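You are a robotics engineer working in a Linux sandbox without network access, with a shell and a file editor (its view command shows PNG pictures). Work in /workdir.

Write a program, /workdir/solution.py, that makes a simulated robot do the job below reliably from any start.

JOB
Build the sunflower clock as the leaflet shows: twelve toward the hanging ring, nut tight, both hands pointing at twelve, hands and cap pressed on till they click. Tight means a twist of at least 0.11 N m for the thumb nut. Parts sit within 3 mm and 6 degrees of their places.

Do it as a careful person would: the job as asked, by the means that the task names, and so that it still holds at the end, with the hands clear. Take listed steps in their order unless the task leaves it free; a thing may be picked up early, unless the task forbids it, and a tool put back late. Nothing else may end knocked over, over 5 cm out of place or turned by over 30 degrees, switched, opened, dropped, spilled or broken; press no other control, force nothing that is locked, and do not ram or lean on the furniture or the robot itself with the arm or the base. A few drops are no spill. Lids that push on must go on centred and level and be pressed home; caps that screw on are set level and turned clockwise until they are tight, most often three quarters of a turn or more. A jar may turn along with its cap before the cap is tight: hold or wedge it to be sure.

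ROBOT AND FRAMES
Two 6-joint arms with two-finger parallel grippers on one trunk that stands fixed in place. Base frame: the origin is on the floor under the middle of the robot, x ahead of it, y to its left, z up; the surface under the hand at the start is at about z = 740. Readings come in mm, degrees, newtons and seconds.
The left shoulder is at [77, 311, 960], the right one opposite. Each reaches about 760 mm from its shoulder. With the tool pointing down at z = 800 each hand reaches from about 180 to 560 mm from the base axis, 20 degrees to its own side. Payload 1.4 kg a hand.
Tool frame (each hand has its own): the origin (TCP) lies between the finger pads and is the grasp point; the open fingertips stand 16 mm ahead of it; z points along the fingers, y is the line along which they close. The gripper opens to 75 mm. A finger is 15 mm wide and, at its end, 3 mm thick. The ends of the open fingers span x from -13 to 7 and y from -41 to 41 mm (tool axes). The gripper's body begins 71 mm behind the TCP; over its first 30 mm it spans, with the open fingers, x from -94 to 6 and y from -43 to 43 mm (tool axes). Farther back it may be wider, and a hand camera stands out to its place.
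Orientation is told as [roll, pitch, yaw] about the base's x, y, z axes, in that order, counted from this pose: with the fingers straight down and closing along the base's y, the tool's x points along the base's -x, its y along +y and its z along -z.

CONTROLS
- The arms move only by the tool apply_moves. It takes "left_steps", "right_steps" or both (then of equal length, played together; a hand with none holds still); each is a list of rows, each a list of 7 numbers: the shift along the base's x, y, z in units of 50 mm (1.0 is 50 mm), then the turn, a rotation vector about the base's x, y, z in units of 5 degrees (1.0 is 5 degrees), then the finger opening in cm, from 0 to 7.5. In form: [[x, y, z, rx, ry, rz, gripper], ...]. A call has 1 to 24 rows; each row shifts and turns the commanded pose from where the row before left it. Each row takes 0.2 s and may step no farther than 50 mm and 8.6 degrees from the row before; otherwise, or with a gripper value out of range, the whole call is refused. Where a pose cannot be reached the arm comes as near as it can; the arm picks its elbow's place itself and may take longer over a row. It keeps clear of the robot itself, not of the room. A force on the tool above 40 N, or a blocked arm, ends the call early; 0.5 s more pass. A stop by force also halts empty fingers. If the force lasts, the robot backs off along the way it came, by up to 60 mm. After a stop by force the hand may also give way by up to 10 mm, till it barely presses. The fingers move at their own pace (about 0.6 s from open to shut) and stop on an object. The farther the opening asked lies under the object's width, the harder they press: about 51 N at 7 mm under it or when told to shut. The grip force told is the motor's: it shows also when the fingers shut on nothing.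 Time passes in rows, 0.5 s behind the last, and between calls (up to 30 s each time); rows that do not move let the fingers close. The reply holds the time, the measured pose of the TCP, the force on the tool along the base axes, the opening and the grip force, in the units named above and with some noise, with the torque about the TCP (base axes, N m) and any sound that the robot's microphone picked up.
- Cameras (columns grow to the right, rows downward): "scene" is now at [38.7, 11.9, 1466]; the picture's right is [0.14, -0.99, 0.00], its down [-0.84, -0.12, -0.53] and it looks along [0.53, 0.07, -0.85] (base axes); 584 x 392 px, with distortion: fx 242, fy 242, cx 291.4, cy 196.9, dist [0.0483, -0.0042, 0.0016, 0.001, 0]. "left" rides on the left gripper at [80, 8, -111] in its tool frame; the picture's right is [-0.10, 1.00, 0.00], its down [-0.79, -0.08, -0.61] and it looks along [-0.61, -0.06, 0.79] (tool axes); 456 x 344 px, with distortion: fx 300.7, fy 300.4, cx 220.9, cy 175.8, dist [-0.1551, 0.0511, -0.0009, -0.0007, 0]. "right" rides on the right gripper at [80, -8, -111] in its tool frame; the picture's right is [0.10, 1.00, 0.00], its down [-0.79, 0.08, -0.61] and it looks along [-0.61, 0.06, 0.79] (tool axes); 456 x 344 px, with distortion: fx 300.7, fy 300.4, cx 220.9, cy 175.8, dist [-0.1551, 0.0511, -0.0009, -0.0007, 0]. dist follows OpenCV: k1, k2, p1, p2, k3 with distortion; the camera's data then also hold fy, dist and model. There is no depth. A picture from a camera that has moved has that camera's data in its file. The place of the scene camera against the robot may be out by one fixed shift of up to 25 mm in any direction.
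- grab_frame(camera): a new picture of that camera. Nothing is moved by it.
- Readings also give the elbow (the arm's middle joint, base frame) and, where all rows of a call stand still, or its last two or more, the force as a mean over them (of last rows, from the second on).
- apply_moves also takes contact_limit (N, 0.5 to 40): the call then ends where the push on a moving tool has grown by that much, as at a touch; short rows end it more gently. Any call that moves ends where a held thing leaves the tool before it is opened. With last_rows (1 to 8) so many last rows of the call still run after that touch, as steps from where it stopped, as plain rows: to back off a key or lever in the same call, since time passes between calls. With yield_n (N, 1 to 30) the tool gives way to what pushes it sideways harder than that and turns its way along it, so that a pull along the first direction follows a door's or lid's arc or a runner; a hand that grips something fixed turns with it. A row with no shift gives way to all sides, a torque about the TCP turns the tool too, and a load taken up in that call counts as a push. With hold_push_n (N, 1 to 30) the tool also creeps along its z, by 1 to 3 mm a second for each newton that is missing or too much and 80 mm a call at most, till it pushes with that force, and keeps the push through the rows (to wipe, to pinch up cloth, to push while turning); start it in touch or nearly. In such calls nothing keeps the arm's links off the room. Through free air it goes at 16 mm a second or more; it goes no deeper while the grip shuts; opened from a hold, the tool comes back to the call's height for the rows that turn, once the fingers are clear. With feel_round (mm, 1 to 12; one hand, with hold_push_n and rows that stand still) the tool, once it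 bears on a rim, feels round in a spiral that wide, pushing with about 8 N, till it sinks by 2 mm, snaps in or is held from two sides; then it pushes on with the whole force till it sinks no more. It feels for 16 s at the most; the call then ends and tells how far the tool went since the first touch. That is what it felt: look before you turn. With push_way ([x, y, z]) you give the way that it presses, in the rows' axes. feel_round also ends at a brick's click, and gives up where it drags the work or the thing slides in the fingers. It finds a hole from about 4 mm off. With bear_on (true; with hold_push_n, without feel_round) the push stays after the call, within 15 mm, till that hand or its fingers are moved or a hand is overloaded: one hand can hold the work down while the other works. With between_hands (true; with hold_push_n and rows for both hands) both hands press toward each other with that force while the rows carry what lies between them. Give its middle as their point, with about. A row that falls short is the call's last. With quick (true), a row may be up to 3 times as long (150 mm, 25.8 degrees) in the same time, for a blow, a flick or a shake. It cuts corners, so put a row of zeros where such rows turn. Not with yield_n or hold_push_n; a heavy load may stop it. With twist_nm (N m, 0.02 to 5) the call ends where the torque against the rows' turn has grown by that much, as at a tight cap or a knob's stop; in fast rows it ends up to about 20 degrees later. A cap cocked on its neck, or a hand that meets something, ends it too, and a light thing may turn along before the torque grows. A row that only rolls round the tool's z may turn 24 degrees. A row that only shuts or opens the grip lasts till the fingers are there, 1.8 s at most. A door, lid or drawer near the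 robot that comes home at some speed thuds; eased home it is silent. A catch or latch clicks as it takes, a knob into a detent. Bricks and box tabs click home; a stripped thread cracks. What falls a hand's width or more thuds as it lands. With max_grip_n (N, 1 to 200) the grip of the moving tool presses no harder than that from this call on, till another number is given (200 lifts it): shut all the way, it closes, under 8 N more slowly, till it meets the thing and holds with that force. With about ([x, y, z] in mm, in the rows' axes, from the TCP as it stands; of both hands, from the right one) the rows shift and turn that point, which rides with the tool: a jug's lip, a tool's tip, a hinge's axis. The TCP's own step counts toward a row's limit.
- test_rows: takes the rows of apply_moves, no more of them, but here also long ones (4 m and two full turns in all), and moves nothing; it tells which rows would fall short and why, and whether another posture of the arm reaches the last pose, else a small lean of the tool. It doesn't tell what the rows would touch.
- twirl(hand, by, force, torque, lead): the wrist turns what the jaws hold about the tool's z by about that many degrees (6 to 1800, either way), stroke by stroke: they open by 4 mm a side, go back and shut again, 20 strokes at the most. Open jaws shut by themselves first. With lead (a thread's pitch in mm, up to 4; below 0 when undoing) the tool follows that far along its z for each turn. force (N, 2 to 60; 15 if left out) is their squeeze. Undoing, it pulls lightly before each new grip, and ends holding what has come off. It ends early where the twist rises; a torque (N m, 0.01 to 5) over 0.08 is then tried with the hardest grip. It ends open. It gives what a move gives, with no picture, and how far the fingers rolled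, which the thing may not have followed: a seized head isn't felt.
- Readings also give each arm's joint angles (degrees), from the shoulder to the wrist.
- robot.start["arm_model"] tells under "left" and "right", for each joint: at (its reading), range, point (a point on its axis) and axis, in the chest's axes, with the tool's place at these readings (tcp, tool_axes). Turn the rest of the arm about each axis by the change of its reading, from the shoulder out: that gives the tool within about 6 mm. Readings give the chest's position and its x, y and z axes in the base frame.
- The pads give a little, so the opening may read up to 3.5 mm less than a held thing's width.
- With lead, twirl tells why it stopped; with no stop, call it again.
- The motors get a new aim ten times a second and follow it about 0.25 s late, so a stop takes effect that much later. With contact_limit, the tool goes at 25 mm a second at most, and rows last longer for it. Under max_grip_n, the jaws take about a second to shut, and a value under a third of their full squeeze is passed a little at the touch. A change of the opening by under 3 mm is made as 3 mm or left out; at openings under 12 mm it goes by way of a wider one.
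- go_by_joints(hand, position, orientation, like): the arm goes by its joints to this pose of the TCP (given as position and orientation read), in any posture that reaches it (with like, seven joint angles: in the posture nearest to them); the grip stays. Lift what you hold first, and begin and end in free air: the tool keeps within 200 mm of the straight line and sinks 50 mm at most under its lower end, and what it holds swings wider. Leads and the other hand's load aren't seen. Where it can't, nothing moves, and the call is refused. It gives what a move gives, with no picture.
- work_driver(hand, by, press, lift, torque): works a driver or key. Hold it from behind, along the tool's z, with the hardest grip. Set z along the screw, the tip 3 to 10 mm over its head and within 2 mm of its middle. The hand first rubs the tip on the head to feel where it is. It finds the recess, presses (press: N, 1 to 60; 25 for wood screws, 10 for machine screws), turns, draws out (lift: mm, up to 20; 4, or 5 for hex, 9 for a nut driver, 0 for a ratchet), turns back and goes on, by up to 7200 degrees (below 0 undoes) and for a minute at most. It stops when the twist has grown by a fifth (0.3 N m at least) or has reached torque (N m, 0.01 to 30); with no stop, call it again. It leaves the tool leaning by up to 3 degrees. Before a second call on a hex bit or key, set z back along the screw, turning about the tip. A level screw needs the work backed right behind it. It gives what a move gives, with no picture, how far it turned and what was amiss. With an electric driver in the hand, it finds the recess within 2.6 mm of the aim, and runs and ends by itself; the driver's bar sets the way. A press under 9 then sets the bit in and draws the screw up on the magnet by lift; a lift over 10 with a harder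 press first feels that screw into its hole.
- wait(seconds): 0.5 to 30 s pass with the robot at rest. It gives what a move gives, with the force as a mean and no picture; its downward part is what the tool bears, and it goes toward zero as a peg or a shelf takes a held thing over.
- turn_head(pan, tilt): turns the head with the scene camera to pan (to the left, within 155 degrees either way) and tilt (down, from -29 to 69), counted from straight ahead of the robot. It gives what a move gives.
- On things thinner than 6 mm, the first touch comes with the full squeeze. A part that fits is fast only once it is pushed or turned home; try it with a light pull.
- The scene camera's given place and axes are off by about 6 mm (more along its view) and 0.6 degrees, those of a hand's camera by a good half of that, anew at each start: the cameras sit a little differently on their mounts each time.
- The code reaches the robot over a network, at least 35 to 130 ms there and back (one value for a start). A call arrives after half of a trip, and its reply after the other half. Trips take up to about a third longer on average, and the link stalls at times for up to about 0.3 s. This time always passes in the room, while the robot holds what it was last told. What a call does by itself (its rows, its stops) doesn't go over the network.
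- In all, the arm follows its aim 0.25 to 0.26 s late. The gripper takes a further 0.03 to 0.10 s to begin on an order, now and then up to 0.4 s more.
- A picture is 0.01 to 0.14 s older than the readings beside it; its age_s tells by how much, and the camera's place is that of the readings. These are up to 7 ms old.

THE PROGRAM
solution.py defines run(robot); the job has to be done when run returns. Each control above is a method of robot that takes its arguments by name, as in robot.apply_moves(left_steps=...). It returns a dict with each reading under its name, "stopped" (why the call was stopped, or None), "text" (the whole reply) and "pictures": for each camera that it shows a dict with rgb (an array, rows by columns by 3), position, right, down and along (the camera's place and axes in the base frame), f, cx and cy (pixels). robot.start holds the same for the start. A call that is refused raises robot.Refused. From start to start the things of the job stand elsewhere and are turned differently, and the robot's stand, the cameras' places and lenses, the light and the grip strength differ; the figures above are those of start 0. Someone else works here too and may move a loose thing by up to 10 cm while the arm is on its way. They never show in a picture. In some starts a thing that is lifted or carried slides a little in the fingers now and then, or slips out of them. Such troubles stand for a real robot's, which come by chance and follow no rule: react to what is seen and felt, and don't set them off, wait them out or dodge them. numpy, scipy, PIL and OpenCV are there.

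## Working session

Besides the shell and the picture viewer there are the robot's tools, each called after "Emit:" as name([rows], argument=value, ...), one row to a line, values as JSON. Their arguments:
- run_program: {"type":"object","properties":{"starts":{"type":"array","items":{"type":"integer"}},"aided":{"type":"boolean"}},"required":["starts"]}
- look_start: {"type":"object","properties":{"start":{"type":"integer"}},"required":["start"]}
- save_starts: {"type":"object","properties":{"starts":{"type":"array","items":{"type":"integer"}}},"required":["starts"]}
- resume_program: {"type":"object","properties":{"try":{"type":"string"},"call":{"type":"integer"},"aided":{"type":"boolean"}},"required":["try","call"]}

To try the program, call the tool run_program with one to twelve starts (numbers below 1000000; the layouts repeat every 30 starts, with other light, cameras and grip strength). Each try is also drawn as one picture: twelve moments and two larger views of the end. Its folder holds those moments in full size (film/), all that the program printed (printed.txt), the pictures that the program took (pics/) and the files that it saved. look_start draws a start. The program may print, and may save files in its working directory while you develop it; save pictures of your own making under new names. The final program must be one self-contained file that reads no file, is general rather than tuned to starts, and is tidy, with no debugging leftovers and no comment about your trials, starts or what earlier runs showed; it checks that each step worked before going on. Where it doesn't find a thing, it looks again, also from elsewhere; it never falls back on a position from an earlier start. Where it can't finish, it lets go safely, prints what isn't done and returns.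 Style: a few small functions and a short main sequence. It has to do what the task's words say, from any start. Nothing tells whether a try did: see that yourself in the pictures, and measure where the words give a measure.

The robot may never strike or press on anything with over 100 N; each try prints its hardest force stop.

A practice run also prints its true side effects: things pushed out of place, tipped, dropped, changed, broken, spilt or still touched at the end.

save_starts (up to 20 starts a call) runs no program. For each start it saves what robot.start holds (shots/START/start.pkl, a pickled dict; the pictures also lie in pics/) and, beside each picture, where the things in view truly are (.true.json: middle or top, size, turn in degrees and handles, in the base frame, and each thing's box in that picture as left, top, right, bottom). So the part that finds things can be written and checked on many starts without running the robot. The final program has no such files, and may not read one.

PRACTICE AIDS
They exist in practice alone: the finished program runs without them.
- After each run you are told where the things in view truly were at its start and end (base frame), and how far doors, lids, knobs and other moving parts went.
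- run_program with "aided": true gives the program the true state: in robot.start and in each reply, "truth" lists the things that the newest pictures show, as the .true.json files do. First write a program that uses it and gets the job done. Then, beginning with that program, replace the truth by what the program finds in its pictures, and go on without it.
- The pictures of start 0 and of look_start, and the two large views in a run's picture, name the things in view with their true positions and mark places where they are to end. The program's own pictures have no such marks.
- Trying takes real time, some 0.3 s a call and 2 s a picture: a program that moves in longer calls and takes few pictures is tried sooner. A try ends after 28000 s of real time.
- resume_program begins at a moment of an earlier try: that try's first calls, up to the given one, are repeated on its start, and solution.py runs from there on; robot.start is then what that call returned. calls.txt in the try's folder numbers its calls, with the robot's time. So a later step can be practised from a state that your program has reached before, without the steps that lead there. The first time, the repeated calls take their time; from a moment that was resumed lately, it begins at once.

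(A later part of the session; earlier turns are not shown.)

```bash
cd /workdir; cat src/a_geometry.py src/b_shapes.py
```

```text
"""Builds the sunflower clock: petals, face, thumb nut, hour hand, minute hand, cap.

Lengths are in mm and angles in degrees; a pose is a 4 x 4 matrix in the base frame.
"""
import contextlib
import functools
import itertools
from collections import namedtuple
from operator import itemgetter

import cv2
import numpy as np
from numpy.linalg import inv, norm
from scipy.ndimage import gaussian_filter1d
from scipy.spatial import ConvexHull
from scipy.spatial.transform import Rotation

TABLE, BOARD = 740.0, 749.0
SIDES = {"left": 1, "right": -1}
second = itemgetter(1)


class Missed(Exception):
    """A step did not work out as it should."""


# ---------------------------------------------------------------- poses and joints

def frame(place=(0, 0, 0), yaw=0.0, pitch=0.0, roll=0.0):
    cy, cp, cr = np.cos(np.radians([yaw, pitch, roll]))
    sy, sp, sr = np.sin(np.radians([yaw, pitch, roll]))
    return np.array([[cy * cp, cy * sp * sr - sy * cr, cy * sp * cr + sy * sr, place[0]],
                     [sy * cp, sy * sp * sr + cy * cr, sy * sp * cr - cy * sr, place[1]],
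                     [-sp, cp * sr, cp * cr, place[2]], [0, 0, 0, 1]])


FLIP = frame(pitch=180)
TIP = np.array([2.0, 0, 16])  # middle of the fingertips in the tool frame


def carry(pose, points):
    return np.asarray(points) @ pose[:3, :3].T + pose[:3, 3]


def raised(pose, height):
    return frame((0, 0, height)) @ pose


def level(pose, height):
    return frame((*pose[:2, 3], height), heading(pose))


def unit(vectors):
    return vectors / norm(vectors, axis=-1, keepdims=True)


def wrap(angle, period=360):
    return (angle + period / 2) % period - period / 2


def bearing(vector):
    return np.degrees(np.arctan2(vector[1], vector[0]))


def heading(pose):
    return bearing(pose[:2, 0])


def tilt(pose):
    return np.degrees(np.arccos(np.clip(pose[2, 2], -1, 1)))


def apart(a, b):
    return norm(a[:2, 3] - b[:2, 3])


def nudge(pose, change):
    """The pose shifted and turned (rotation vector) along its own axes."""
    step = frame(change[:3])
    step[:3, :3] = Rotation.from_rotvec(change[3:], degrees=True).as_matrix()
    return pose @ step


def gap(a, b):
    """The change that nudges pose a into pose b."""
    step = inv(a) @ b
    return np.r_[step[:3, 3], Rotation.from_matrix(step[:3, :3]).as_rotvec(degrees=True)]


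def between(a, b, share):
    return nudge(a, share * gap(a, b))


def swung(pose, pivot, place):
    """The pose turned about a pivot till it lies in line with a place."""
    turn = frame(pivot)
    turn[:3, :3] = Rotation.align_vectors([place - pivot], [pose[:3, 3] - pivot])[0].as_matrix()
    return turn @ frame(-pivot) @ pose


def shoulder(side):
    return np.array([60.0, 300 * SIDES[side], 960])


def tool_pose(side, q):
    """Joints: swing, shoulder, elbow, wrist pitch, wrist roll, spin."""
    return (frame(shoulder(side), q[0]) @ frame((20, 0, 0), pitch=q[1]) @ frame((0, 0, 264), pitch=q[2] - 90)
            @ frame((245, 0, 60), pitch=q[3] - 90) @ frame((0, 0, -74), roll=q[4]) @ frame(yaw=q[5])
            @ frame((-44, 0, -166.3)) @ FLIP)


def joints_for(side, pose):
    """The joints that give a tool pose. The arm is never quite stretched: it falls short instead."""
    wrist = carry(pose, (-44, 0, -166.3)) - shoulder(side)
    swing = bearing(wrist)
    turn = frame(yaw=-swing) @ pose @ FLIP
    pitch = np.arctan2(turn[0, 2], turn[2, 2])
    roll, spin = -np.arcsin(turn[1, 2]), np.arctan2(turn[1, 0], turn[1, 1])
    fore, up = np.hypot(245, 60), wrist[2] + 74 * np.cos(pitch)
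    out = min(norm(wrist[:2]) - 20 + 74 * np.sin(pitch), np.sqrt(max(501 ** 2 - up ** 2, 0)))
    bend = np.arccos(np.clip((out ** 2 + up ** 2 - 264 ** 2 - fore ** 2) / (2 * 264 * fore), -1, 1))
    lift = np.arctan2(out, up) - np.arctan2(fore * np.sin(bend), 264 + fore * np.cos(bend))
    elbow = bend + np.arctan2(60, 245)
    return np.r_[swing, np.degrees([lift, elbow, pitch - lift - elbow + np.pi, roll, spin])]


def joint_margin(q):
    """How many degrees the joint nearest to its limit has left."""
    return min(q[1] + 20, q[2] - 43, 160 - q[2], 85 - abs(q[3]), 80 - abs(q[4]), 112 - abs(q[5]))


def rates(function, at):
    """The Jacobian of a function."""
    base = function(at)
    return np.column_stack([(function(at + 1e-3 * e) - base) * 1e3 for e in np.eye(len(at))])



# ---------------------------------------------------------------- shapes of the parts

class Shape:
    """A body made of convex solids, each given as (colour, corner points)."""

    def __init__(self, solids, spacing=2.0):
        self.solids = solids
        self.colours = np.array([colour for colour, _ in solids])
        self.points = np.vstack([points for _, points in solids])
        self.radius = norm(self.points, axis=1).max()
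        hulls = [ConvexHull(points) for _, points in solids]
        planes = [np.unique(hull.equations.round(5), axis=0) for hull in hulls]
        self.first = np.cumsum([0] + [len(p) for p in planes[:-1]])
        self.planes = np.vstack(planes).astype(np.float32)
        self.marks = np.array([[*mark, k] for k, hull in enumerate(hulls) for mark in edge_marks(hull, spacing)])

    def cast(self, eye, rays):
        """Distance and colour of the first solid that each ray meets, in the shape's own axes."""
        normals = self.planes[:, :3]
        slope = rays.astype(np.float32) @ normals.T
        slope[slope == 0] = 1e-9
        reach = -(normals @ eye + self.planes[:, 3]).astype(np.float32) / slope
        enter = np.maximum.reduceat(np.where(slope < 0, reach, 0), self.first, axis=1)
        leave = np.minimum.reduceat(np.where(slope > 0, reach, np.inf), self.first, axis=1)
        enter[enter >= leave] = np.inf
        return enter.min(1), self.colours[enter.argmin(1)]


def edge_marks(hull, spacing):
    """Points along a solid's edges, each with the edge's direction and its two faces' normals."""
    for i, neighbours in enumerate(hull.neighbors):
        for j in neighbours[neighbours > i]:
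            one, other = hull.equations[[i, j], :3]
            if one @ other < 0.9999:
                a, b = hull.points[np.intersect1d(hull.simplices[i], hull.simplices[j])]
                count = max(1, round(norm(b - a) / spacing))
                for share in (np.arange(count) + 0.5) / count:
                    yield [*(a + share * (b - a)), *unit(b - a), *one, *other]


def slab(half_outline, low, high, yaw=0.0):
    """A prism whose outline is mirrored in its x axis."""
    corners = [(x, y * s, z) for x, y in half_outline for s in (1, -1) for z in (low, high)]
    return carry(frame(yaw=yaw), np.unique(corners, axis=0))


def box(*ranges):
    return np.array(list(itertools.product(*ranges)), float)


def lathe(*profile, sides=24):
    angles = np.arange(sides) * 2 * np.pi / sides
    return np.array([(r * np.cos(a), r * np.sin(a), z) for r, z in profile for a in angles])


def clock_hand(colour, blade, bore):
    return Shape([(colour, lathe((9, 0), (9, 8.5), (8.5, 9))), (colour, slab(blade, 0, 3)),
                  ("hole", lathe((bore, 8.9), (bore, 9.05), sides=12))], 1.5)


@functools.cache
def fingers(opening):
    levels = [(16, -2, 0, 3.0), (-10.5, -27, 0.4, 7.5), (-55, -69, 22, 26)]
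    solids = []
    for s in (1, -1):
        rings = [[(x, s * (opening / 2 + y), z) for x, y in ((far, inner), (6, inner), (6, outer), (far, inner + 1))]
                 for z, far, inner, outer in levels]
        solids += [("dark", np.array(rings[0] + rings[1])), ("dark", np.array(rings[1] + rings[2]))]
    return Shape(solids)


PALM = Shape([("palm", box((-94, 10), (-70, 70), (-110, -60)))], 50)
TRAY = Shape([("grey", box((-170, 170), (-420, 420), (TABLE - BOARD, 0)))], 8)
ROUND_TRAY = Shape([("leaflet", box((180, 400), (-215, 215), (0, 300))),
                    ("counter", box((-400, 400), (-900, -585), (0, 220)))], 500)
STAND = Shape([("stand", box((0, 175), (-700, 700), (0, 895)))], 500)

# The clock's origin is the middle of the star's top, with x toward the hanging ring.
STAR = BOARD + 24
RING = np.array([135.0, 0, -3])
SLOTS = [frame(yaw=22.5 + 45 * k) @ frame((85, 0, 0)) for k in range(8)]
FACE_SEAT, NUT_SEAT, HOUR_SEAT, MINUTE_SEAT, CAP_SEAT = (frame((0, 0, z)) for z in (10, 28, 38.7, 50, 59))
BACK_SHAPE = Shape(
    [("foot", lathe((87, -24), (87, -5.5), sides=32)), ("orange", lathe((98.1, -5.5), (98.1, 0), sides=48)),
     ("green", np.vstack([slab([(33.15, 11.15)], 0, 7.35, 22.5 + 45 * k) for k in range(8)])),
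     ("boss", box((-7.8, 7.8), (-7.8, 7.8), (7.35, 23))), ("metal", lathe((4.3, 23), (4.3, 38.7), sides=12)),
     ("metal", lathe((3, 38.7), (3, 50), sides=12)), ("metal", lathe((2, 50), (2, 66), sides=12))]
    + [("orange", slab([(125, 0), (113, 12.4), (102, 20.2), (90, 26.5)], -5.5, 0, 45 * k)) for k in range(8)]
    + [("green", slab([(34.9, 2.4), (59.15, 16.07)], 0, 7.35, 45 * k)) for k in range(8)], 2.5)
PETAL_SHAPE = Shape([
    ("yellow", slab([(-50, 9.85), (-21.6, 6.7)], 0, 10)),
    ("yellow", slab([(-21.6, 11.4), (-8.9, 19.5), (7.9, 22.4), (25.7, 18.4), (40.1, 9), (50, 0)], 0, 10))])
FACE_SHAPE = Shape([("brown", lathe((66, 0), (66, 5), sides=64)), ("brown", lathe((18, 5), (18, 18))),
                    ("hole", box((-8.4, 8.4), (-8.4, 8.4), (17.9, 18.05)))])
NUT_SHAPE = Shape([("brass", lathe((13.3, 0), (14, 0.7), (14, 8.3), (13.3, 9), sides=32)),
                   ("hole", lathe((5, 8.9), (5, 9.05), sides=16))])
HOUR_SHAPE = clock_hand("green", [(6, 2.9), (24.3, 6), (40, 0)], 3.2)
MINUTE_SHAPE = clock_hand("white", [(6, 3), (38, 4), (60, 0)], 2.2)
CAP_SHAPE = Shape([("red", lathe((7.3, 0), (7.5, 7), (7.5, 9.2), (4, 12)))], 1.5)

# yaws: the turns to look for; hold: where the fingertips go to grip it; turns: how the hand may stand to it;
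# touches: where a fingertip may drag it; entries: the heights over its seat at which it has to find its way in,
# each with the aim that this takes
Part = namedtuple("Part", "name shape colour yaws width hold turns touches entries")
ALL_ROUND, ALONG, ORIGIN = range(0, 360, 15), (0, 180, 155, 205), np.zeros(3)
BACK = Part("clock back", BACK_SHAPE, "green", range(0, 45, 5), 16, np.array([0, 0, 11]), (0, 90, 180, 270),
            lathe((75, 0), sides=8), [(0, 0)])
PETAL = Part("petal", PETAL_SHAPE, "yellow", ALL_ROUND, 45, np.array([8, 0, 0]), (180, 0),
             np.vstack([box((8, -10, 28, -38), [0], [10]), box([8], (-11, 11), [10])]), [(7.35, 0.6)])
FACE = Part("face", FACE_SHAPE, "brown", [0], 36, np.array([0, 0, 5]), ALL_ROUND, lathe((42, 5), sides=8),
            [(56, 2), (13, 0.5)])
NUT = Part("thumb nut", NUT_SHAPE, "brass", [0], 28, ORIGIN, [0], box([0], [0], [9]), [(38, 1.2), (10.7, 0.6)])
HOUR = Part("hour hand", HOUR_SHAPE, "green", ALL_ROUND, 18, ORIGIN, ALONG, box([0], [0], [9]),
            [(27.3, 0.6), (11.3, 0.4)])
MINUTE = Part("minute hand", MINUTE_SHAPE, "white", range(0, 360, 10), 18, ORIGIN, ALONG, box([0], [0], [9]),
              [(16, 0.4)])
CAP = Part("cap", CAP_SHAPE, "red", [0], 15, ORIGIN, [0], box([0], [0], [12]), [(7, 0.4)])
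```

```bash
cd /workdir; cat src/c_vision.py
```

```text
# ---------------------------------------------------------------- seeing

def ramp(value, zero, one):
    return np.clip((value - zero) / (one - zero), 0, 1)


TINTS = {  # how much a hue, saturation and brightness look like each colour, from 0 to 1
    "yellow": lambda h, s, v: ramp(s * h, 8, 38) * (0.4 + 0.6 * ramp(h, 34, 42)) * ramp(h, 88, 70) * ramp(v, 0.1, 0.35),
    "green": lambda h, s, v: ramp(h, 50, 90) * ramp(h, 180, 150) * ramp(s, 0.1, 0.28),
    "orange": lambda h, s, v: ramp(h, 70, 48) * ramp(h, 10, 22) * ramp(s, 0.15, 0.85),
    "brass": lambda h, s, v: ramp(h, 70, 52) * ramp(h, 28, 38) * ramp(s, 0.3, 0.75) * ramp(v, 1.3, 0.5),
    "brown": lambda h, s, v: ramp(h, 44, 28) * ramp(h, -25, -5) * ramp(s, 0.08, 0.3) * ramp(v, 0.8, 0.45),
    "red": lambda h, s, v: ramp(abs(h), 20, 6) * ramp(s, 0.25, 0.65),
    "white": lambda h, s, v: ramp(v, 0.3, 1.0) * ramp(s, 0.45, 0.2),
    "grey": lambda h, s, v: ramp(s, 0.32, 0.2) * ramp(v, 0.15, 0.22) * ramp(v, 0.66, 0.56),
    "dark": lambda h, s, v: ramp(v, 0.6, 0.15) * ramp(s, 0.8, 0.3),
    "hole": lambda h, s, v: 1 - v ** 0.4,
}


def tint(rgb, colour):
    h, s, v = np.moveaxis(cv2.cvtColor(np.float32(rgb), cv2.COLOR_RGB2HSV), -1, 0)
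    return TINTS[colour](wrap(h - 90) + 90, s, v)


def white_balance(picture):
    rgb = picture["rgb"] / 255
    grey = rgb[(tint(rgb, "grey") > 0.5) & (rgb.max(2) > 0.3)]
    return np.median(grey[:, 1:2] / grey, axis=0) if len(grey) > 500 else np.ones(3)


def camera_pose(picture):
    pose = frame(picture["position"])
    pose[:3, :3] = Rotation.from_matrix(np.c_[picture["right"], picture["down"], picture["along"]]).as_matrix()
    return pose


class View:
    """A picture, the pose it was taken from, and the (shape, pose) pairs known to stand in it."""

    def __init__(self, picture, gains, pose, things=()):
        rgb = np.float32(picture["rgb"]) / 255
        self.rgb = np.float32(np.clip(rgb * (gains + (1 - gains) * ramp(rgb, 0.9, 1)), 0, 1))
        self.focal = np.array([picture["f"], picture.get("fy", picture["f"])])
        self.centre = np.array([picture["cx"], picture["cy"]])
        self.distortion = picture.get("dist", np.zeros(5))
        self.pose, self.things = pose, list(things)

    @property
    def eye(self):
        return self.pose[:3, 3]

    def project(self, points):
        local = carry(inv(self.pose), points)
        x, y = np.moveaxis(np.clip(local[..., :2] / np.maximum(local[..., 2:], 1e-3), -3, 3), -1, 0)
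        k1, k2, p1, p2, k3 = self.distortion
        rr = np.minimum(x * x + y * y, 3)
        scale = 1 + rr * (k1 + rr * (k2 + rr * k3))
        return np.stack([x * scale + 2 * p1 * x * y + p2 * (rr + 2 * x * x),
                         y * scale + 2 * p2 * x * y + p1 * (rr + 2 * y * y)], -1) * self.focal + self.centre

    def sample(self, pixels):
        return cv2.remap(self.rgb, np.float32(pixels), None, cv2.INTER_CUBIC,
                         borderMode=cv2.BORDER_REPLICATE).clip(0, 1)

    def covers(self, pixels):
        return np.all((pixels > 4) & (pixels < np.array(self.rgb.shape[1::-1]) - 5), axis=-1)

    def cast(self, points, extra=()):
        """Along the rays through the points: how far behind each the first thing lies, and its colour."""
        rays = points - self.eye
        ways = unit(rays)
        depth, colour = np.full(len(rays), np.inf), np.full(len(rays), "", "U8")
        for shape, pose in [*self.things, *extra]:
            eye = carry(inv(pose), self.eye)
            near = np.flatnonzero((ways @ (self.eye - pose[:3, 3])) ** 2 > eye @ eye - shape.radius ** 2)
            distance, hit = shape.cast(eye, ways[near] @ pose[:3, :3])
            first = distance < depth[near]
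            depth[near[first]], colour[near[first]] = distance[first], hit[first]
        return depth - norm(rays, axis=1), colour

    def look_up(self, points, extra=()):
        """The colours at a 2-D array of points, and which of them can be seen."""
        pixels = self.project(points)
        free = self.cast(points.reshape(-1, 3), extra)[0].reshape(points.shape[:2]) > -8
        return self.sample(pixels), self.covers(pixels) & free


def outline(view, shape, pose):
    """The marks on a shape's visible outline, with their colours and outward normals in the picture."""
    points = carry(pose, shape.marks[:, :3])
    way, one, other = (shape.marks[:, i:i + 3] @ pose[:3, :3].T for i in (3, 6, 9))
    rays = points - view.eye
    index = np.flatnonzero(((one * rays).sum(1) * (other * rays).sum(1) < 0) & view.covers(view.project(points)))
    points, rays, way = points[index], rays[index], way[index]
    out = unit(np.cross(rays, way))
    out *= (np.sign((out * (one + other)[index]).sum(1)) * (rays @ view.pose[:3, 2]) / view.focal[0])[:, None]
    colours = shape.colours[shape.marks[index, 12].astype(int)]
    keep = np.isin(colours, [*TINTS, "metal"])
    for offset, allowance in ((-2.5, 10), (-1, 4), (1, 10), (3, 10)):
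        behind, seen = view.cast(points + offset * out, [(shape, pose)])
        keep &= ((seen == colours) == (offset < 0)) & (behind > -allowance - 3 * norm(offset * out, axis=1))
    pixels = view.project(points)
    normals = unit(view.project(points + 0.1 * way) - pixels)[:, ::-1] * [1, -1]
    normals *= np.sign((normals * (view.project(points + out) - pixels)).sum(1))[:, None]
    return shape.marks[index[keep], :3], colours[keep], pixels[keep], normals[keep]


def find_edges(view, colours, pixels, normals, reach):
    """Along each normal: the offset in pixels at which the colour ends, and how sure that is."""
    steps = np.arange(-reach - 3, reach + 3.01, 0.5)
    lines = pixels[:, None] + steps[:, None] * normals[:, None]
    strips = sum(view.sample(lines + k * normals[:, None, ::-1] * [1, -1]) for k in (-1, 0, 1)) / 3
    drop = np.full(strips.shape[:2], 0.12)
    for colour in set(colours) - {"metal"}:
        own = tint(strips[colours == colour], colour)
        drop[colours == colour] = -6.3 * gaussian_filter1d(own, 2.5, axis=1, order=1)
    slope = norm(gaussian_filter1d(strips, 1.2, axis=1, order=1), axis=2)
    peak = (slope >= np.roll(slope, 1, 1)) & (slope > np.roll(slope, -1, 1)) & (abs(steps) <= reach)
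    best = (peak * drop * np.sqrt(slope) * np.exp(-0.5 * (steps / reach) ** 2)).argmax(1).clip(1, len(steps) - 2)
    row = np.arange(len(best))
    before, at, after = (slope[row, best + k] for k in (-1, 0, 1))
    fine = np.clip((before - after) / np.minimum(before - 2 * at + after, -1e-9), -1, 1) / 4
    return steps[best] + fine, ramp(drop[row, best], 0.02, 0.16) * ramp(at, 0.003, 0.012) * peak[row, best]


def edge_terms(view, shape, pose, reach):
    """Per outline mark: how it moves with the pose, how far off it is, and its weight."""
    marks, colours, pixels, normals = outline(view, shape, pose)
    if len(marks) == 0:
        return np.zeros((0, 8))
    slopes = rates(lambda change: (view.project(carry(nudge(pose, change), marks)) * normals).sum(1), np.zeros(6))
    return np.column_stack([slopes, *find_edges(view, colours, pixels, normals, reach)])


def fit(views, shape, guess, slack, reaches=(12, 8, 5, 3, 2, 2), axes=np.eye(4)):
    """The pose near a guess that lays the shape's outline on the pictures' edges, and the share that agrees.

    The slack tells how far the pose may stray along and round some axes that are fixed to the shape.
    """
    pose, stray = guess, rates(lambda change: gap(axes, nudge(np.eye(4), change) @ axes) / slack, np.zeros(6))
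    pull = stray.T @ stray
    for reach in reaches:
        terms = np.vstack([edge_terms(view, shape, pose, reach) for view in views])
        if len(terms) < 12:
            return pose, 0.0
        slopes, offsets, sure = terms[:, :6], terms[:, 6], terms[:, 7]
        change, back = np.zeros(6), gap(pose, guess)
        for scale in np.geomspace(reach, reach / 5, 6):
            weights = sure / (1 + ((offsets - slopes @ change) / scale) ** 2) ** 2
            change = np.linalg.solve(slopes.T @ (slopes * weights[:, None]) + pull,
                                     slopes.T @ (weights * offsets) + pull @ back)
        pose = nudge(pose, change)
    return pose, float(np.mean((sure > 0.2) & (abs(offsets - slopes @ change) < 1)))


def fit_round(view, shape, guess, slack, axes=np.eye(4)):
    """A close fit at the guess or, if that agrees clearly less, the best of some looser fits round it."""
    pose, share = fit([view], shape, guess, slack, (4, 3, 2, 2), axes)
    if share > 0.8:
        return pose, share
    starts = [frame(view.pose[:3, :2] @ shift) @ guess for shift in box((-4, 0, 4), (-4, 0, 4))]
    other = max((fit([view], shape, start, slack, (10, 6, 4, 2, 2), axes) for start in starts), key=second)
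    return other if other[1] > share + 0.12 else (pose, share)


def stencil(shape, colour, yaw, slant, step):
    """What a shape covers of a plan view, seen at a slant, and a band round that."""
    solids = [carry(frame(yaw=yaw), points) for own, points in shape.solids if own == colour]
    flat = [(points[:, :2] + points[:, 2:] * slant) / step for points in solids]
    band = max(2, round(6 / step))
    half = int(max(abs(points).max() for points in flat)) + band + 2
    inner = np.zeros((2 * half + 1, 2 * half + 1), np.uint8)
    for points in flat:
        cv2.fillConvexPoly(inner, cv2.convexHull(np.int32((points + half) * 16)), 1, shift=4)
    grown = cv2.dilate(inner, cv2.getStructuringElement(cv2.MORPH_ELLIPSE, (2 * band + 1, 2 * band + 1)))
    return np.float32(inner), np.float32(grown - inner)


def search(view, shape, colour, yaws, middle, half, step):
    """Yields (score, pose), best first, where the picture, laid flat, has a patch of that colour and shape."""
    x, y = np.meshgrid(*(np.arange(-reach, reach, step) for reach in half))
    points = np.stack([x, y, 0 * x], -1) + middle
    rgb, seen = view.look_up(points)
    seen = cv2.erode(np.float32(seen), np.ones((5, 5)))
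    wide = np.ones((int(shape.points[:, 1].max() / step) * 2 + 5,) * 2)
    own = cv2.morphologyEx(np.float32(tint(rgb, colour)), cv2.MORPH_TOPHAT, wide) * seen
    ray = middle - view.eye
    scores = []
    for yaw in yaws:
        means = []
        for mask in stencil(shape, colour, yaw, ray[:2] / max(-ray[2], 20), step):
            total, area = (cv2.filter2D(image, -1, mask, borderType=cv2.BORDER_CONSTANT) for image in (own, seen))
            means.append((total / np.maximum(area, 0.5), area / mask.sum()))
        scores.append((means[0][0] - means[1][0]) * ramp(means[0][1], 0.2, 0.8) * ramp(means[1][1], 0.1, 0.5))
    best, turn = np.max(scores, 0), np.argmax(scores, 0)
    while best.max() > 0:
        at = np.unravel_index(best.argmax(), best.shape)
        pose = frame(points[at], yaws[turn[at]])
        yield float(best[at]), pose
        best[norm(carry(inv(pose), points) / (1.3, 0.8, 1), axis=2) < shape.radius] = 0


def spot(view, part, middle, half, step, count, resting):
    """The likeliest few (pose, score) pairs of a part; resting(pose) tells the height and slack it has there."""
    found = []
    reaches = np.geomspace(2 + 6 * view.focal[0] / norm(middle - view.eye), 2, 5)
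    for score, pose in itertools.islice(search(view, part.shape, part.colour, part.yaws, middle, half, step), count):
        height, slack = resting(pose)
        ray = pose[:3, 3] - view.eye
        pose = frame(ray * (height - pose[2, 3]) / ray[2]) @ pose
        guesses = [pose, pose @ frame((10, 0, 0), 180)] if part is PETAL else [pose]
        pose, share = max((fit([view], part.shape, guess, slack, reaches) for guess in guesses), key=second)
        if part is FACE:
            pose, match = toward_twelve(view, pose)
            share *= ramp(match, 0.2, 0.5)
        found.append((pose, min(2 * score, 1) * share))
    return sorted(found, key=second, reverse=True)


def toward_ring(view, clock):
    """A clock pose, turned so that it points at the hanging ring."""
    circles = np.array([lathe((radius, 0)) + RING for radius in (12, 5, 19)])
    shifted = np.vstack([circles + (x, y, 0) for x in (-2, 0, 2) for y in (-2, 0, 2)])

    def contrast(pose):
        rgb, seen = view.look_up(carry(pose, shifted))
        on, inside, outside = np.moveaxis(rgb[..., 2].reshape(9, 3, -1), 1, 0)
        return np.mean(on - np.maximum(inside, outside), axis=1).max() * seen.mean()

    return max((clock @ frame(yaw=yaw) for yaw in range(0, 360, 45)), key=contrast)


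@functools.cache
def dial():
    """Points in rings round the face, and how light its numerals and its pointer make each."""
    drawing, font = np.zeros((700, 700), np.float32), cv2.FONT_HERSHEY_SIMPLEX
    for hour in range(1, 13):
        width, height = cv2.getTextSize(str(hour), font, 2.6, 10)[0]
        x, y = 350 + 258 * np.sin(hour * np.pi / 6), 350 - 258 * np.cos(hour * np.pi / 6)
        cv2.putText(drawing, str(hour), (int(x - width / 2) + 3, int(y + height / 2) - 4), font, 2.6, 1, 10)
    cv2.fillConvexPoly(drawing, np.array([(350, 145), (325, 190), (375, 190)]), 1)
    points = np.array([lathe((radius, 5.5), sides=720) for radius in range(28, 63)])
    pixels = np.float32(350 - 5 * points[..., 1::-1])
    light = cv2.remap(cv2.GaussianBlur(drawing, (0, 0), 5), pixels, None, cv2.INTER_LINEAR)
    return points, light - light.mean()


def toward_twelve(view, face):
    """A face pose, turned so that it points at the twelve, and how well the numerals match."""
    points, drawn = dial()
    rgb, seen = view.look_up(carry(face, points))
    light = (rgb[..., 2] - rgb[..., 2][seen].sum() / max(seen.sum(), 1)) * seen
    match = np.fft.irfft(np.fft.rfft(light) * np.fft.rfft(drawn).conj()).sum(0)
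    return face @ frame(yaw=match.argmax() / 2), match.max() / (norm(light) * norm(drawn) + 1e-9)
```

```bash
cd /workdir; cat src/d_arm.py
```

```text
# ---------------------------------------------------------------- moving

CRUISE = 885.0  # height of the tool between places
STIFFNESS = np.array([80, 80, 80, 20, 20, 10]) * 1000 * np.radians(1) ** 2  # N mm for one degree squared
FRICTION = np.array([[-0.5, -1.9, -1.1, -1.15, -0.75, -0.7], [0.5, 1.3, 1.1, 1.15, 0.75, 0.7]])
LIMITS = np.array([140, 110, 170, 85.5, 85, 116])
HOME = np.array([0, 30, 90, 60, 0, 0])


class Arm:
    """An arm whose readings are off by errors, and whose aim has to lead them against friction."""

    def __init__(self, robot, side):
        self.robot, self.side = robot, side
        self.errors, self.leads = np.zeros(9), FRICTION.copy()
        self.read(robot.start)
        self.aim, self.opening = self.joints, 75.0
        self.held, self.hold, self.picture = None, None, None
        picture = robot.start["pictures"][side]
        self.gains = white_balance(picture)
        self.mount = self.told_mount = inv(self.pose) @ camera_pose(picture)

    @property
    def pose(self):
        return self.pose_at(self.joints, self.errors)

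    @property
    def bears(self):
        """Whether the shoulder leans on something."""
        return (self.aim - self.joints)[1] > 2.3

    def offset(self, errors):
        """The errors are six joint angles and a shift; in the home posture the angles don't move the tool."""
        return errors[6:] + (tool_pose(self.side, HOME) - tool_pose(self.side, HOME + errors[:6]))[:3, 3]

    def pose_at(self, q, errors):
        """The tool's true pose at some joint readings."""
        return frame(self.offset(errors)) @ tool_pose(self.side, q + errors[:6])

    def joints_at(self, pose):
        """The joint readings that bring the tool truly to a pose, or as near as is safe."""
        pose = tool_pose(self.side, np.clip(joints_for(self.side, pose), -LIMITS, LIMITS))
        return np.clip(joints_for(self.side, frame(-self.offset(self.errors)) @ pose) - self.errors[:6], -LIMITS, LIMITS)

    def read(self, reply):
        s, side = SIDES[self.side], self.side
        a = reply[side + "_joint angles"]
        q = np.array([-s * a[0], a[1], a[3], a[4], s * (a[5] - 90), s * a[6]])
        miss = reply[side + "_position"] - tool_pose(side, q)[:3, 3]
        self.joints = q + np.linalg.pinv(rates(lambda x: tool_pose(side, x)[:3, 3], q)) @ miss
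        self.width, self.force, self.angles = reply[side + "_width"], np.array(reply[side + "_wrist_force"]), a
        self.clicked = "snap" in reply["text"] or "click" in reply["text"]

    def play(self, aims, rest=1):
        """Sends the aim through a list of joint vectors, a row each where the step allows."""
        poses, rows = [tool_pose(self.side, q) for q in (self.aim, *aims, *[aims[-1]] * rest)], []
        for a, b in zip(poses, poses[1:]):
            shift, turn = b[:3, 3] - a[:3, 3], a[:3, :3] @ gap(a, b)[3:]
            count = int(max(norm(shift) / 49, norm(turn) / 8.5)) + 1
            rows += [[*(shift / count / 50), *(turn / count / 5), self.opening / 10]] * count
        self.aim, self.picture = aims[-1], None
        for first in range(0, len(rows), 24):
            reply = self.robot.apply_moves(**{self.side + "_steps": np.array(rows[first:first + 24]).tolist()})
            self.read(reply)
            if reply["stopped"] or "now the measured one" in reply["text"]:
                self.aim = self.joints
                raise Missed(f"the {self.side} arm was stopped: {reply['stopped']}")

    def renew_aim(self):
        """Tells the aim outright, since it drifts when it is told by steps."""
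        pose = tool_pose(self.side, self.aim)
        turn = Rotation.from_matrix((pose @ FLIP)[:3, :3]).as_euler("xyz", degrees=True)
        with contextlib.suppress(self.robot.Refused):
            self.read(self.robot.go_by_joints(hand=self.side, position=pose[:3, 3].tolist(),
                                              orientation=turn.tolist(), like=self.angles))

    def follow(self, path, rest=1, learn=True):
        """Takes the joints along a path, and learns how far each one lags."""
        aims, aim, last, run = [], self.aim, self.joints, np.zeros(6)
        for q in path:
            step = np.where(abs(q - last) > np.where((q - last) * run > 0, 0, 0.06), q - last, 0)
            run = np.where(step * run < 0, 0, run) + step
            aim = np.where(step != 0, q + np.where(step > 0, self.leads[1], self.leads[0]), aim)
            last = last + step
            aims.append(aim)
        self.play(aims, rest)
        if learn:
            lag = np.clip(self.aim - self.joints, FRICTION - 0.8, FRICTION + 0.8)
            self.leads += (run * [[-1], [1]] > 1) * (lag - self.leads) / 2

    def edge(self, point, shift, turn=0.0):
        """Shifts a point of the tool a little: sideways and round with the wrist, down with the shoulder."""
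        def place(q):
            pose = self.pose_at(q, self.errors)
            return np.r_[carry(pose, point), wrap(heading(pose) - facing)]

        facing, step, lag = heading(self.pose), np.zeros(6), self.aim - self.joints
        slopes = rates(place, self.joints)
        step[1] = shift[2] / slopes[2, 1]
        step[3:] = np.linalg.solve(slopes[[0, 1, 3], 3:], (np.r_[shift, turn] - slopes @ step)[[0, 1, 3]])
        step[5] *= turn != 0
        step[3:5] = np.linalg.solve(slopes[:2, 3:5], shift[:2] - slopes[:2, [1, 5]] @ step[[1, 5]])
        lead = 0.7 * np.where(step > 0, self.leads[1], self.leads[0])
        step += np.where((abs(step) > 0.04) & ((lead - lag) * step > 0), lead - lag, 0)
        step[[0, 2]] = -lag[[0, 2]]
        self.play([self.aim + step], rest=1)

    def settle(self, point, place, tolerance=0.8):
        """Edges a point of the tool to a place near it, and no higher than it is."""
        for _ in range(5):
            miss = place - carry(self.pose, point)
            if norm(miss[:2]) < tolerance and miss[2] > -2:
                return
            self.edge(point, np.r_[miss[:2], min(miss[2], 0)])

    def push(self, force, rest=1):
        """Bears down with a force in newtons, without a sideways part."""
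        give = -force * rates(lambda q: tool_pose(self.side, q)[2:3, 3], self.joints)[0] / STIFFNESS
        end = self.joints + give + np.clip(give, *self.leads)
        self.play(np.linspace(self.aim, end, int(abs(end - self.aim).max() / 1.5) + 2)[1:], rest)

    def above(self, pose, height, point=TIP):
        """A pose from which shoulder and wrist alone lower a point of the tool straight down into another."""
        q, place = self.joints_at(pose), carry(pose, point) + (0, 0, height)
        for _ in range(3):
            slopes = rates(lambda x: carry(self.pose_at(x, self.errors), point), q)[:, [1, 3, 4]]
            q[[1, 3, 4]] += np.linalg.solve(slopes, place - carry(self.pose_at(q, self.errors), point))
        return self.pose_at(q, self.errors)

    def line(self, start, end, speed):
        """The joints along a straight way, which begins and ends slowly."""
        change, swing = gap(start, end), abs(self.joints_at(end) - self.joints_at(start))[:3].max()
        count = int(max(norm(change[:3]) / speed, norm(change[3:]) / 6, swing * 6 / speed) * 1.5) + 2
        shares = np.sin(np.arange(1, count + 1) / count * np.pi / 2) ** 2
        return [self.joints_at(between(start, end, share)) for share in shares]

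    def slide(self, pose, speed=20, **options):
        self.follow(self.line(self.pose, pose, speed), **options)

    def travel(self, pose):
        """Goes up, over at cruising height, and down to a pose."""
        over = [raised(end, max(0, CRUISE - end[2, 3])) for end in (self.pose, pose)]
        start, end = (joints_for(self.side, p) for p in over)
        count = int(max(apart(*over) / 40, abs(end - start).max() / 7)) + 1
        across = [tool_pose(self.side, q) for q in np.linspace(start, end, count + 1)[1:]]
        self.follow(self.line(self.pose, over[0], 40)
                    + [self.joints_at(raised(p, max(0, CRUISE - p[2, 3]))) for p in across]
                    + self.line(over[1], pose, 40), rest=0)
        self.renew_aim()

    def park(self):
        away = frame((270, 440 * SIDES[self.side], 1010), pitch=-15) @ FLIP
        if apart(self.pose, away) > 25:
            self.travel(away)

    def set_opening(self, opening):
        self.opening = opening
        self.play([self.aim], rest=1)

    def look(self, things=()):
        self.picture = self.picture or self.robot.grab_frame(camera=self.side)["pictures"][self.side]
        self.joints = joints_for(self.side, camera_pose(self.picture) @ inv(self.told_mount))
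        own = [(fingers(round(self.width)), self.pose), (PALM, self.pose)]
        return View(self.picture, self.gains, self.pose @ self.mount, [*own, *things])

    def find_fingers(self):
        """Finds out how the camera sits, from where it sees the open fingers."""
        view = self.look()
        shape = view.things.pop(0)[0]
        seen, share = fit([view], shape, self.pose, (5, 5, 5, 0.3, 0.3, 0.3), (20, 12, 8, 5, 3, 2, 2))
        if share > 0.4:
            self.mount = inv(seen) @ view.pose
```

```bash
cd /workdir; cat src/e_bench.py
```

```text
# ---------------------------------------------------------------- knowing where things are

ASKEW = 40, 40, 30, 8, 8, 10  # how far a thing may seem out of place before an arm's errors are known


class Thing:
    def __init__(self, part, pose):
        self.part, self.pose = part, pose


class Relief:
    """The heights of what stands on the table, each widened a little, or much."""

    def __init__(self, things):
        heights = np.full((900, 500), TABLE, np.float32)
        solids = [carry(pose, points) for shape, pose in things for _, points in shape.solids]
        for points in sorted(solids, key=lambda points: points[:, 2].max()):
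            cv2.fillConvexPoly(heights, cv2.convexHull(np.int32(points[:, :2] / 2 + (0.5, 450.5))), points[:, 2].max())
        self.maps = {wide: cv2.dilate(heights, np.ones((wide + 1,) * 2)) for wide in (2, 12)}

    def under(self, points, wide=2):
        x, y = np.clip(points[:, :2] / 2 + (0.5, 450.5), 0, (499, 899)).astype(int).T
        return self.maps[wide][y, x]

    def resting(self, part, pose):
        """The height at which a part would lie at a place, and how far its pose may differ from that."""
        rim = carry(pose, part.shape.marks[::4, :3])
        heights = self.under(np.vstack([rim + shift for shift in box((-4, 4), (-4, 4), [0])]))
        low, high = np.percentile(np.where(heights > CRUISE, TABLE, heights), (0, 95))
        if part is BACK:
            return STAR, (5, 5, 2, 0.5, 0.5, 10)
        return (low + high) / 2, (5, 5, 3, 0.7, 0.7, 10) if high - low < 1 else (5, 5, 5, 8, 8, 10)


class Bench:
    """The arms, and what is known of the things on the table."""

    def __init__(self, robot):
        self.robot, self.arms = robot, [Arm(robot, side) for side in SIDES]
        self.tray, self.clock = None, Thing(BACK, None)
        self.loose, self.mounted = [], []  # mounted things have their poses in the clock's axes
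        self.scene_shift, self.state = np.zeros(3), None
        self.doubt = np.diag(np.square([0.4, 0.7, 0.7, 4, 2.5, 2.5, 3, 3, 4] * 2 + [30] * 3))  # see learn_errors

    def things(self, but=None):
        """The (shape, pose) pairs of the parts."""
        held = {arm.held: arm.pose @ arm.hold for arm in self.arms if arm.held}
        parts = [(thing, held.get(thing, thing.pose)) for thing in (self.clock, *self.loose)]
        parts += [(thing, self.clock.pose @ thing.pose) for thing in self.mounted]
        return [(thing.part.shape, pose) for thing, pose in parts if thing is not but]

    def relief(self, but=None):
        return Relief([(TRAY, self.tray), (ROUND_TRAY, self.tray), (STAND, np.eye(4)), *self.things(but)])

    def missing(self, part):
        return (8 if part is PETAL else 1) - sum(thing.part is part for thing in self.loose + self.mounted)

    def find(self, part):
        return next(thing for thing in self.loose if thing.part is part)

    def is_on(self, part):
        return sum(thing.part is part for thing in self.mounted) == (8 if part is PETAL else 1)

    @property
    def work_spot(self):
        """A place on the board that both hands reach well."""
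        return np.array([self.tray[0, 3] - 100, 10, STAR])

    def nearest_arm(self, thing):
        return min(self.arms, key=lambda arm: norm(thing.pose[:3, 3] - shoulder(arm.side)))

    def use(self, arm):
        for other in self.arms:
            if other is not arm:
                other.park()

    def spot_clock(self, view, middle, half, step, slack):
        """Searches a picture for the clock, by its face once that is on, else by its hub."""
        part, seat = (FACE, FACE_SEAT) if self.is_on(FACE) else (BACK, np.eye(4))
        height = STAR + seat[2, 3]
        found = spot(view, part, np.r_[middle[:2], height], half, step, 1, lambda _: (height, slack))
        if not found:
            raise Missed("the clock was not seen")
        return found[0][0] @ inv(seat), found[0][1]

    def overview(self):
        """A picture of the whole table, and the clock's pose in it."""
        self.use(None)
        picture = self.robot.grab_frame(camera="scene")["pictures"]["scene"]
        view = View(picture, white_balance(picture), frame(self.scene_shift) @ camera_pose(picture))
        _, guess = next(search(view, TRAY, "grey", range(-12, 13, 3), np.array([550, 50, BOARD]), (330, 700), 8))
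        tray, share = fit([view], TRAY, guess, (40, 40, 15, 0.2, 0.2, 1), (20, 12, 8, 5, 3, 2, 2))
        if share < 0.35:
            raise Missed("the board was not seen")
        self.tray = level(tray, BOARD)
        view.pose = self.tray @ inv(tray) @ view.pose
        clock, score = self.spot_clock(view, carry(self.tray, (-90, 0, 0)), (295, 510), 2.5, (5, 5, 2, 0.1, 0.1, 10))
        if score < 0.3:
            raise Missed("the clock was not seen")
        return view, clock if self.is_on(FACE) else toward_ring(view, clock)

    def survey(self):
        view, self.clock.pose = self.overview()
        self.loose = []
        for part in (FACE, PETAL, HOUR, MINUTE, CAP, NUT):
            count = self.missing(part)
            view.things = [(ROUND_TRAY, self.tray), *self.things()]
            resting = functools.partial(self.relief().resting, part)
            found = count and spot(view, part, carry(self.tray, (-90, 0, 0)), (295, 510), 2.5, count + 2, resting)
            self.loose += [Thing(part, pose) for pose, score in (found or [])[:count] if score > 0.4]

    def calibrate(self):
        """Finds the arms' errors from views of the clock, and then the scene camera's."""
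        self.robot.turn_head(pan=5, tilt=58)
        self.clock.pose = self.overview()[1]
        for arm in self.arms:
            arm.find_fingers()
            self.use(arm)
            for back, height, turn, pitch in ((260, 990, 0, -15), (150, 930, 40, -14), (90, 890, 0, -20),
                                              (150, 900, -40, -26)):
                place = self.clock.pose[:3, 3]
                arm.travel(frame((*place[:2], height), bearing(place - shoulder(arm.side)) + turn)
                           @ frame((-back, 0, 0), pitch=pitch) @ FLIP)
                self.sight_clock(arm, ASKEW)
                self.learn_errors(arm, moved=False)
        self.scene_shift[:2] += (self.clock.pose - self.overview()[1])[:2, 3]
        self.survey()

    def sight_clock(self, arm, slack=(10, 10, 5, 0.7, 0.7, 10)):
        """Looks where the clock is, and searches round that place if it isn't there."""
        view, last = arm.look(), self.clock.pose
        own = view.things

        def match(guess):
            self.clock.pose = guess
            view.things = own + self.things(but=self.clock)
            return fit([view], BACK_SHAPE, guess, slack)

        pose, share = match(last)
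        if share < 0.65:
            view.things = own
            found = self.spot_clock(view, last[:3, 3], (250, 250), 2, slack)[0]
            found = found @ frame(yaw=45 * round(wrap(heading(last) - heading(found)) / 45))
            guesses = [found] + [swung(last, view.eye, found[:3, 3]) @ frame(yaw=yaw) for yaw in (0, -10, 10)]
            pose, share = max([(pose, share), *map(match, guesses[:4 if slack is ASKEW else 1])], key=second)
        self.clock.pose = pose if share > 0.5 else last
        if share <= 0.5:
            raise Missed("the clock is not where it was")

    def learn_errors(self, arm, moved=True):
        """The clock, as just seen, lies level at a known height; a Kalman filter draws the arms' errors from that."""
        seen, own = inv(arm.pose) @ self.clock.pose, np.arange(9) + 9 * self.arms.index(arm)

        def miss(x):
            return gap(frame((x[18], x[19], STAR), x[20]), arm.pose_at(arm.joints, x[own]) @ seen)

        if self.state is None or moved:
            self.state = np.r_[self.arms[0].errors, self.arms[1].errors, self.clock.pose[:2, 3],
                               heading(self.clock.pose)]
        slopes = rates(miss, self.state)
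        for moved in (moved, True):
            doubt = self.doubt + np.diag(np.square([0.05] * 18 + [50.0 * moved] * 3))
            weights = inv(slopes @ doubt @ slopes.T + np.diag(np.square([1.5] * 3 + [0.3] * 3)))
            if miss(self.state) @ weights @ miss(self.state) < 40:
                break
        gain, before = doubt @ slopes.T @ weights, self.state
        for _ in range(3):
            self.state = before - gain @ (miss(self.state) - slopes @ (self.state - before))
        self.doubt = doubt - gain @ slopes @ doubt
        self.arms[0].errors, self.arms[1].errors = self.state[:9], self.state[9:18]
        self.clock.pose = arm.pose @ seen

    def sight_hold(self, arm, slack=(1, 0.5, 1, 0.5, 1, 1)):
        """Looks how the held part sits in the hand, where it may slide and turn between the pads."""
        pose, share = fit_round(arm.look(self.things(but=arm.held)), arm.held.part.shape, arm.pose @ arm.hold, slack,
                                inv(arm.hold) @ frame(TIP - (0, 0, 5)))
        if share < 0.22:
            raise Missed(f"the {arm.held.part.name} is not in the hand")
        arm.hold = inv(arm.pose) @ pose

    def sight(self, arm, thing):
        """Makes sure of a thing's pose from close by."""
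        if thing is self.clock:
            return self.sight_clock(arm)
        pose, share = fit_round(arm.look(self.things(but=thing)), thing.part.shape, thing.pose, (4, 4, 2, 0.7, 0.7, 3))
        if share < 0.5:
            raise Missed(f"the {thing.part.name} is not where it was")
        thing.pose = pose

    def locate(self, arm, thing):
        """Looks closely for a thing round its last place."""
        if thing is self.clock:
            self.sight_clock(arm)
            return self.learn_errors(arm)
        view = arm.look(self.things(but=thing))
        resting = functools.partial(self.relief(but=thing).resting, thing.part)
        found = spot(view, thing.part, thing.pose[:3, 3], (130, 130), 1.5, 3, resting)
        pose, score = max(found or [(thing.pose, 0)], key=lambda one: one[1] - apart(one[0], thing.pose) / 300)
        if score < 0.5:
            raise Missed(f"the {thing.part.name} is not where it was")
        thing.pose = pose


# ---------------------------------------------------------------- choosing grips

ROOM = 7  # between an open finger and the part
PITCHES = (-10, 3, -22, -34, 16, 28)
BODY = np.vstack([box(range(-94, 11, 20), range(-48, 49, 16), [-68]), box((58, 80, 102), (-30, -10, 10, 30), (-89, -133)),
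                  box((-85, -5), (-40, 40), (-160, -240))])
Plan = namedtuple("Plan", "arm tool target kind")


def grip(part, turn, pitch):
    """The tool's pose in a part's axes, with the fingertips' lowest edge at the part's hold."""
    return frame(part.hold + np.array([0, 0, abs(pitch) * 0.07]), turn, pitch) @ FLIP @ frame(-TIP)


def strain(relief, arm, tool, opening, rise=0):
    """How awkward a tool pose is; infinite if it, or a rise above it, is out of reach or something is in the way."""
    top = raised(tool, rise)
    if norm(tool[:3, 3] - shoulder(arm.side)) > 790 or (margin := joint_margin(q := joints_for(arm.side, top))) < 0:
        return np.inf
    if (margin := min(margin, joint_margin(arm.joints_at(top)))) < 0:
        return np.inf
    tips, body = carry(tool, fingers(opening).marks[::5, :3]), carry(tool, BODY)
    sunk = (relief.under(tips) - tips[:, 2]).max()
    if sunk > 6 or (relief.under(body, 12) - body[:, 2]).max() > -6:
        return np.inf
    return 10 / (margin + 3) + max(sunk, 0) / 3 + abs(tilt(tool @ FLIP) - 10) / 15 + abs(q[5]) / 300


def holds(relief, part, poses, ways, rise=0):
    """For each (arm, turn, pitch) that can hold a part at one of some poses: the least strain, and that pose."""
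    best = {}
    for way in ways:
        tool = grip(part, *way[1:])
        costs = [strain(relief, way[0], pose @ tool, part.width + 2 * ROOM, rise) for pose in poses]
        if min(costs, default=np.inf) < np.inf:
            best[way] = min(costs), poses[np.argmin(costs)]
    return best


def alike(part, pose):
    """The poses of a part that can't be told from one pose."""
    return [pose @ frame(yaw=yaw) for yaw in (ALL_ROUND if len(part.turns) == 1 else [0])]


def spare_places(bench, relief, thing):
    """Free, flat places for a thing, clear of the clock's way to the work spot; the nearest come first."""
    radius = thing.part.shape.radius
    way = np.linspace(bench.clock.pose[:2, 3], bench.work_spot[:2], 8)
    disc = lathe(*[(r, 0) for r in np.linspace(3, max(radius + 6, 35), 6)], sides=30)
    places = []
    for place in box(range(250, 600, 15), bench.tray[1, 3] + np.arange(-450, 451, 15), [0]):
        heights = relief.under(place + disc)
        if np.ptp(heights) < 1 and heights[0] < BOARD + 1 and norm(way - place[:2], axis=1).min() > 155 + radius:
            places.append(place + (0, 0, heights[0]))

    def awkward(place):
        return norm(place - thing.pose[:3, 3]) / 3 + max(60, min(abs(norm(place - shoulder(s)) - 480) for s in SIDES))

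    chosen = []
    for place in sorted(places, key=awkward):
        if all(norm(place - other) > 60 for other in chosen):
            chosen.append(place)
    return chosen[:8]


def plan(bench, thing, goal, aside=False):
    """How to take a thing to its goal, or else to a place from which it can be taken there. None if out of reach."""
    part, relief = thing.part, bench.relief(but=thing)
    ways = list(itertools.product(bench.arms, part.turns, PITCHES))
    takes = holds(relief, part, alike(part, thing.pose), ways)
    ways = [(arm, turn, pitch) for arm, turn, pitch in ways
            if (part is not PETAL or turn == 180) and (part.width > 30 or part is BACK or pitch >= -22)]
    sets = holds(relief, part, alike(part, goal), ways, part.entries[0][0] + 5)

    def best(first, then):
        return min(((way, first[way][0] + then[way][0]) for way in first if way in then), key=second, default=(None, 50))

    way, target = best(takes, sets)[0], None
    if way and not aside:
        target = sets[way][1]
    elif takes and part is not BACK:
        least = np.inf
        for rank, place in enumerate(spare_places(bench, relief, thing)):
            for yaw in range(0, 360, 30) if len(part.turns) > 1 else [0]:
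                there = holds(relief, part, alike(part, frame(place, yaw)), {**takes, **sets})
                (one, cost), more = best(takes, there), best(there, sets)[1]
                if one and cost + more + rank / 8 < least:
                    way, target, least = one, there[one][1], cost + more + rank / 8
            if least < 3 + rank:
                break
    if target is not None:
        thing.pose = takes[way][1]
        return Plan(way[0], thing.pose @ grip(part, *way[1:]), target, "set" if apart(target, goal) < 1 else "move")


def plan_drag(bench, thing):
    """How to draw a thing that can't be gripped to a spare place, with the shut fingers' tips on top of it."""
    part, relief = thing.part, bench.relief(but=thing)
    arm = bench.nearest_arm(thing)
    outline_points = carry(thing.pose, part.shape.marks[::4, :3])
    floor = relief.under(outline_points).max()

    def bumps(place):
        shifts = np.linspace(0, place - thing.pose[:3, 3], 20)
        return sum(relief.under(outline_points + shift, 12).max() > max(floor, BOARD) + 1 for shift in shifts) + (
            20 * (place[2] > floor + 1))

    place = min(spare_places(bench, relief, thing), key=bumps)
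    target = frame(place, heading(thing.pose))
    options = []
    for touch, lean, turn in itertools.product(part.touches, (-25, 0, 20, 30, 38, 45, 50), (0, 90, -90)):
        point = carry(thing.pose, touch)
        tool = frame(point, bearing(point - shoulder(arm.side)), -lean) @ frame(yaw=turn) @ FLIP @ frame(-TIP)
        overhang = floor - relief.under(point + box((-6, 6), (-6, 6), [0])).min()
        options.append((tool, strain(relief, arm, tool, 0) + norm(touch[:2] - part.hold[:2]) / 30 + overhang / 4))
    tool, cost = min(options, key=second)
    if cost == np.inf:
        raise Missed(f"the {part.name} is out of reach")
    return Plan(arm, tool, target, "drag")
```

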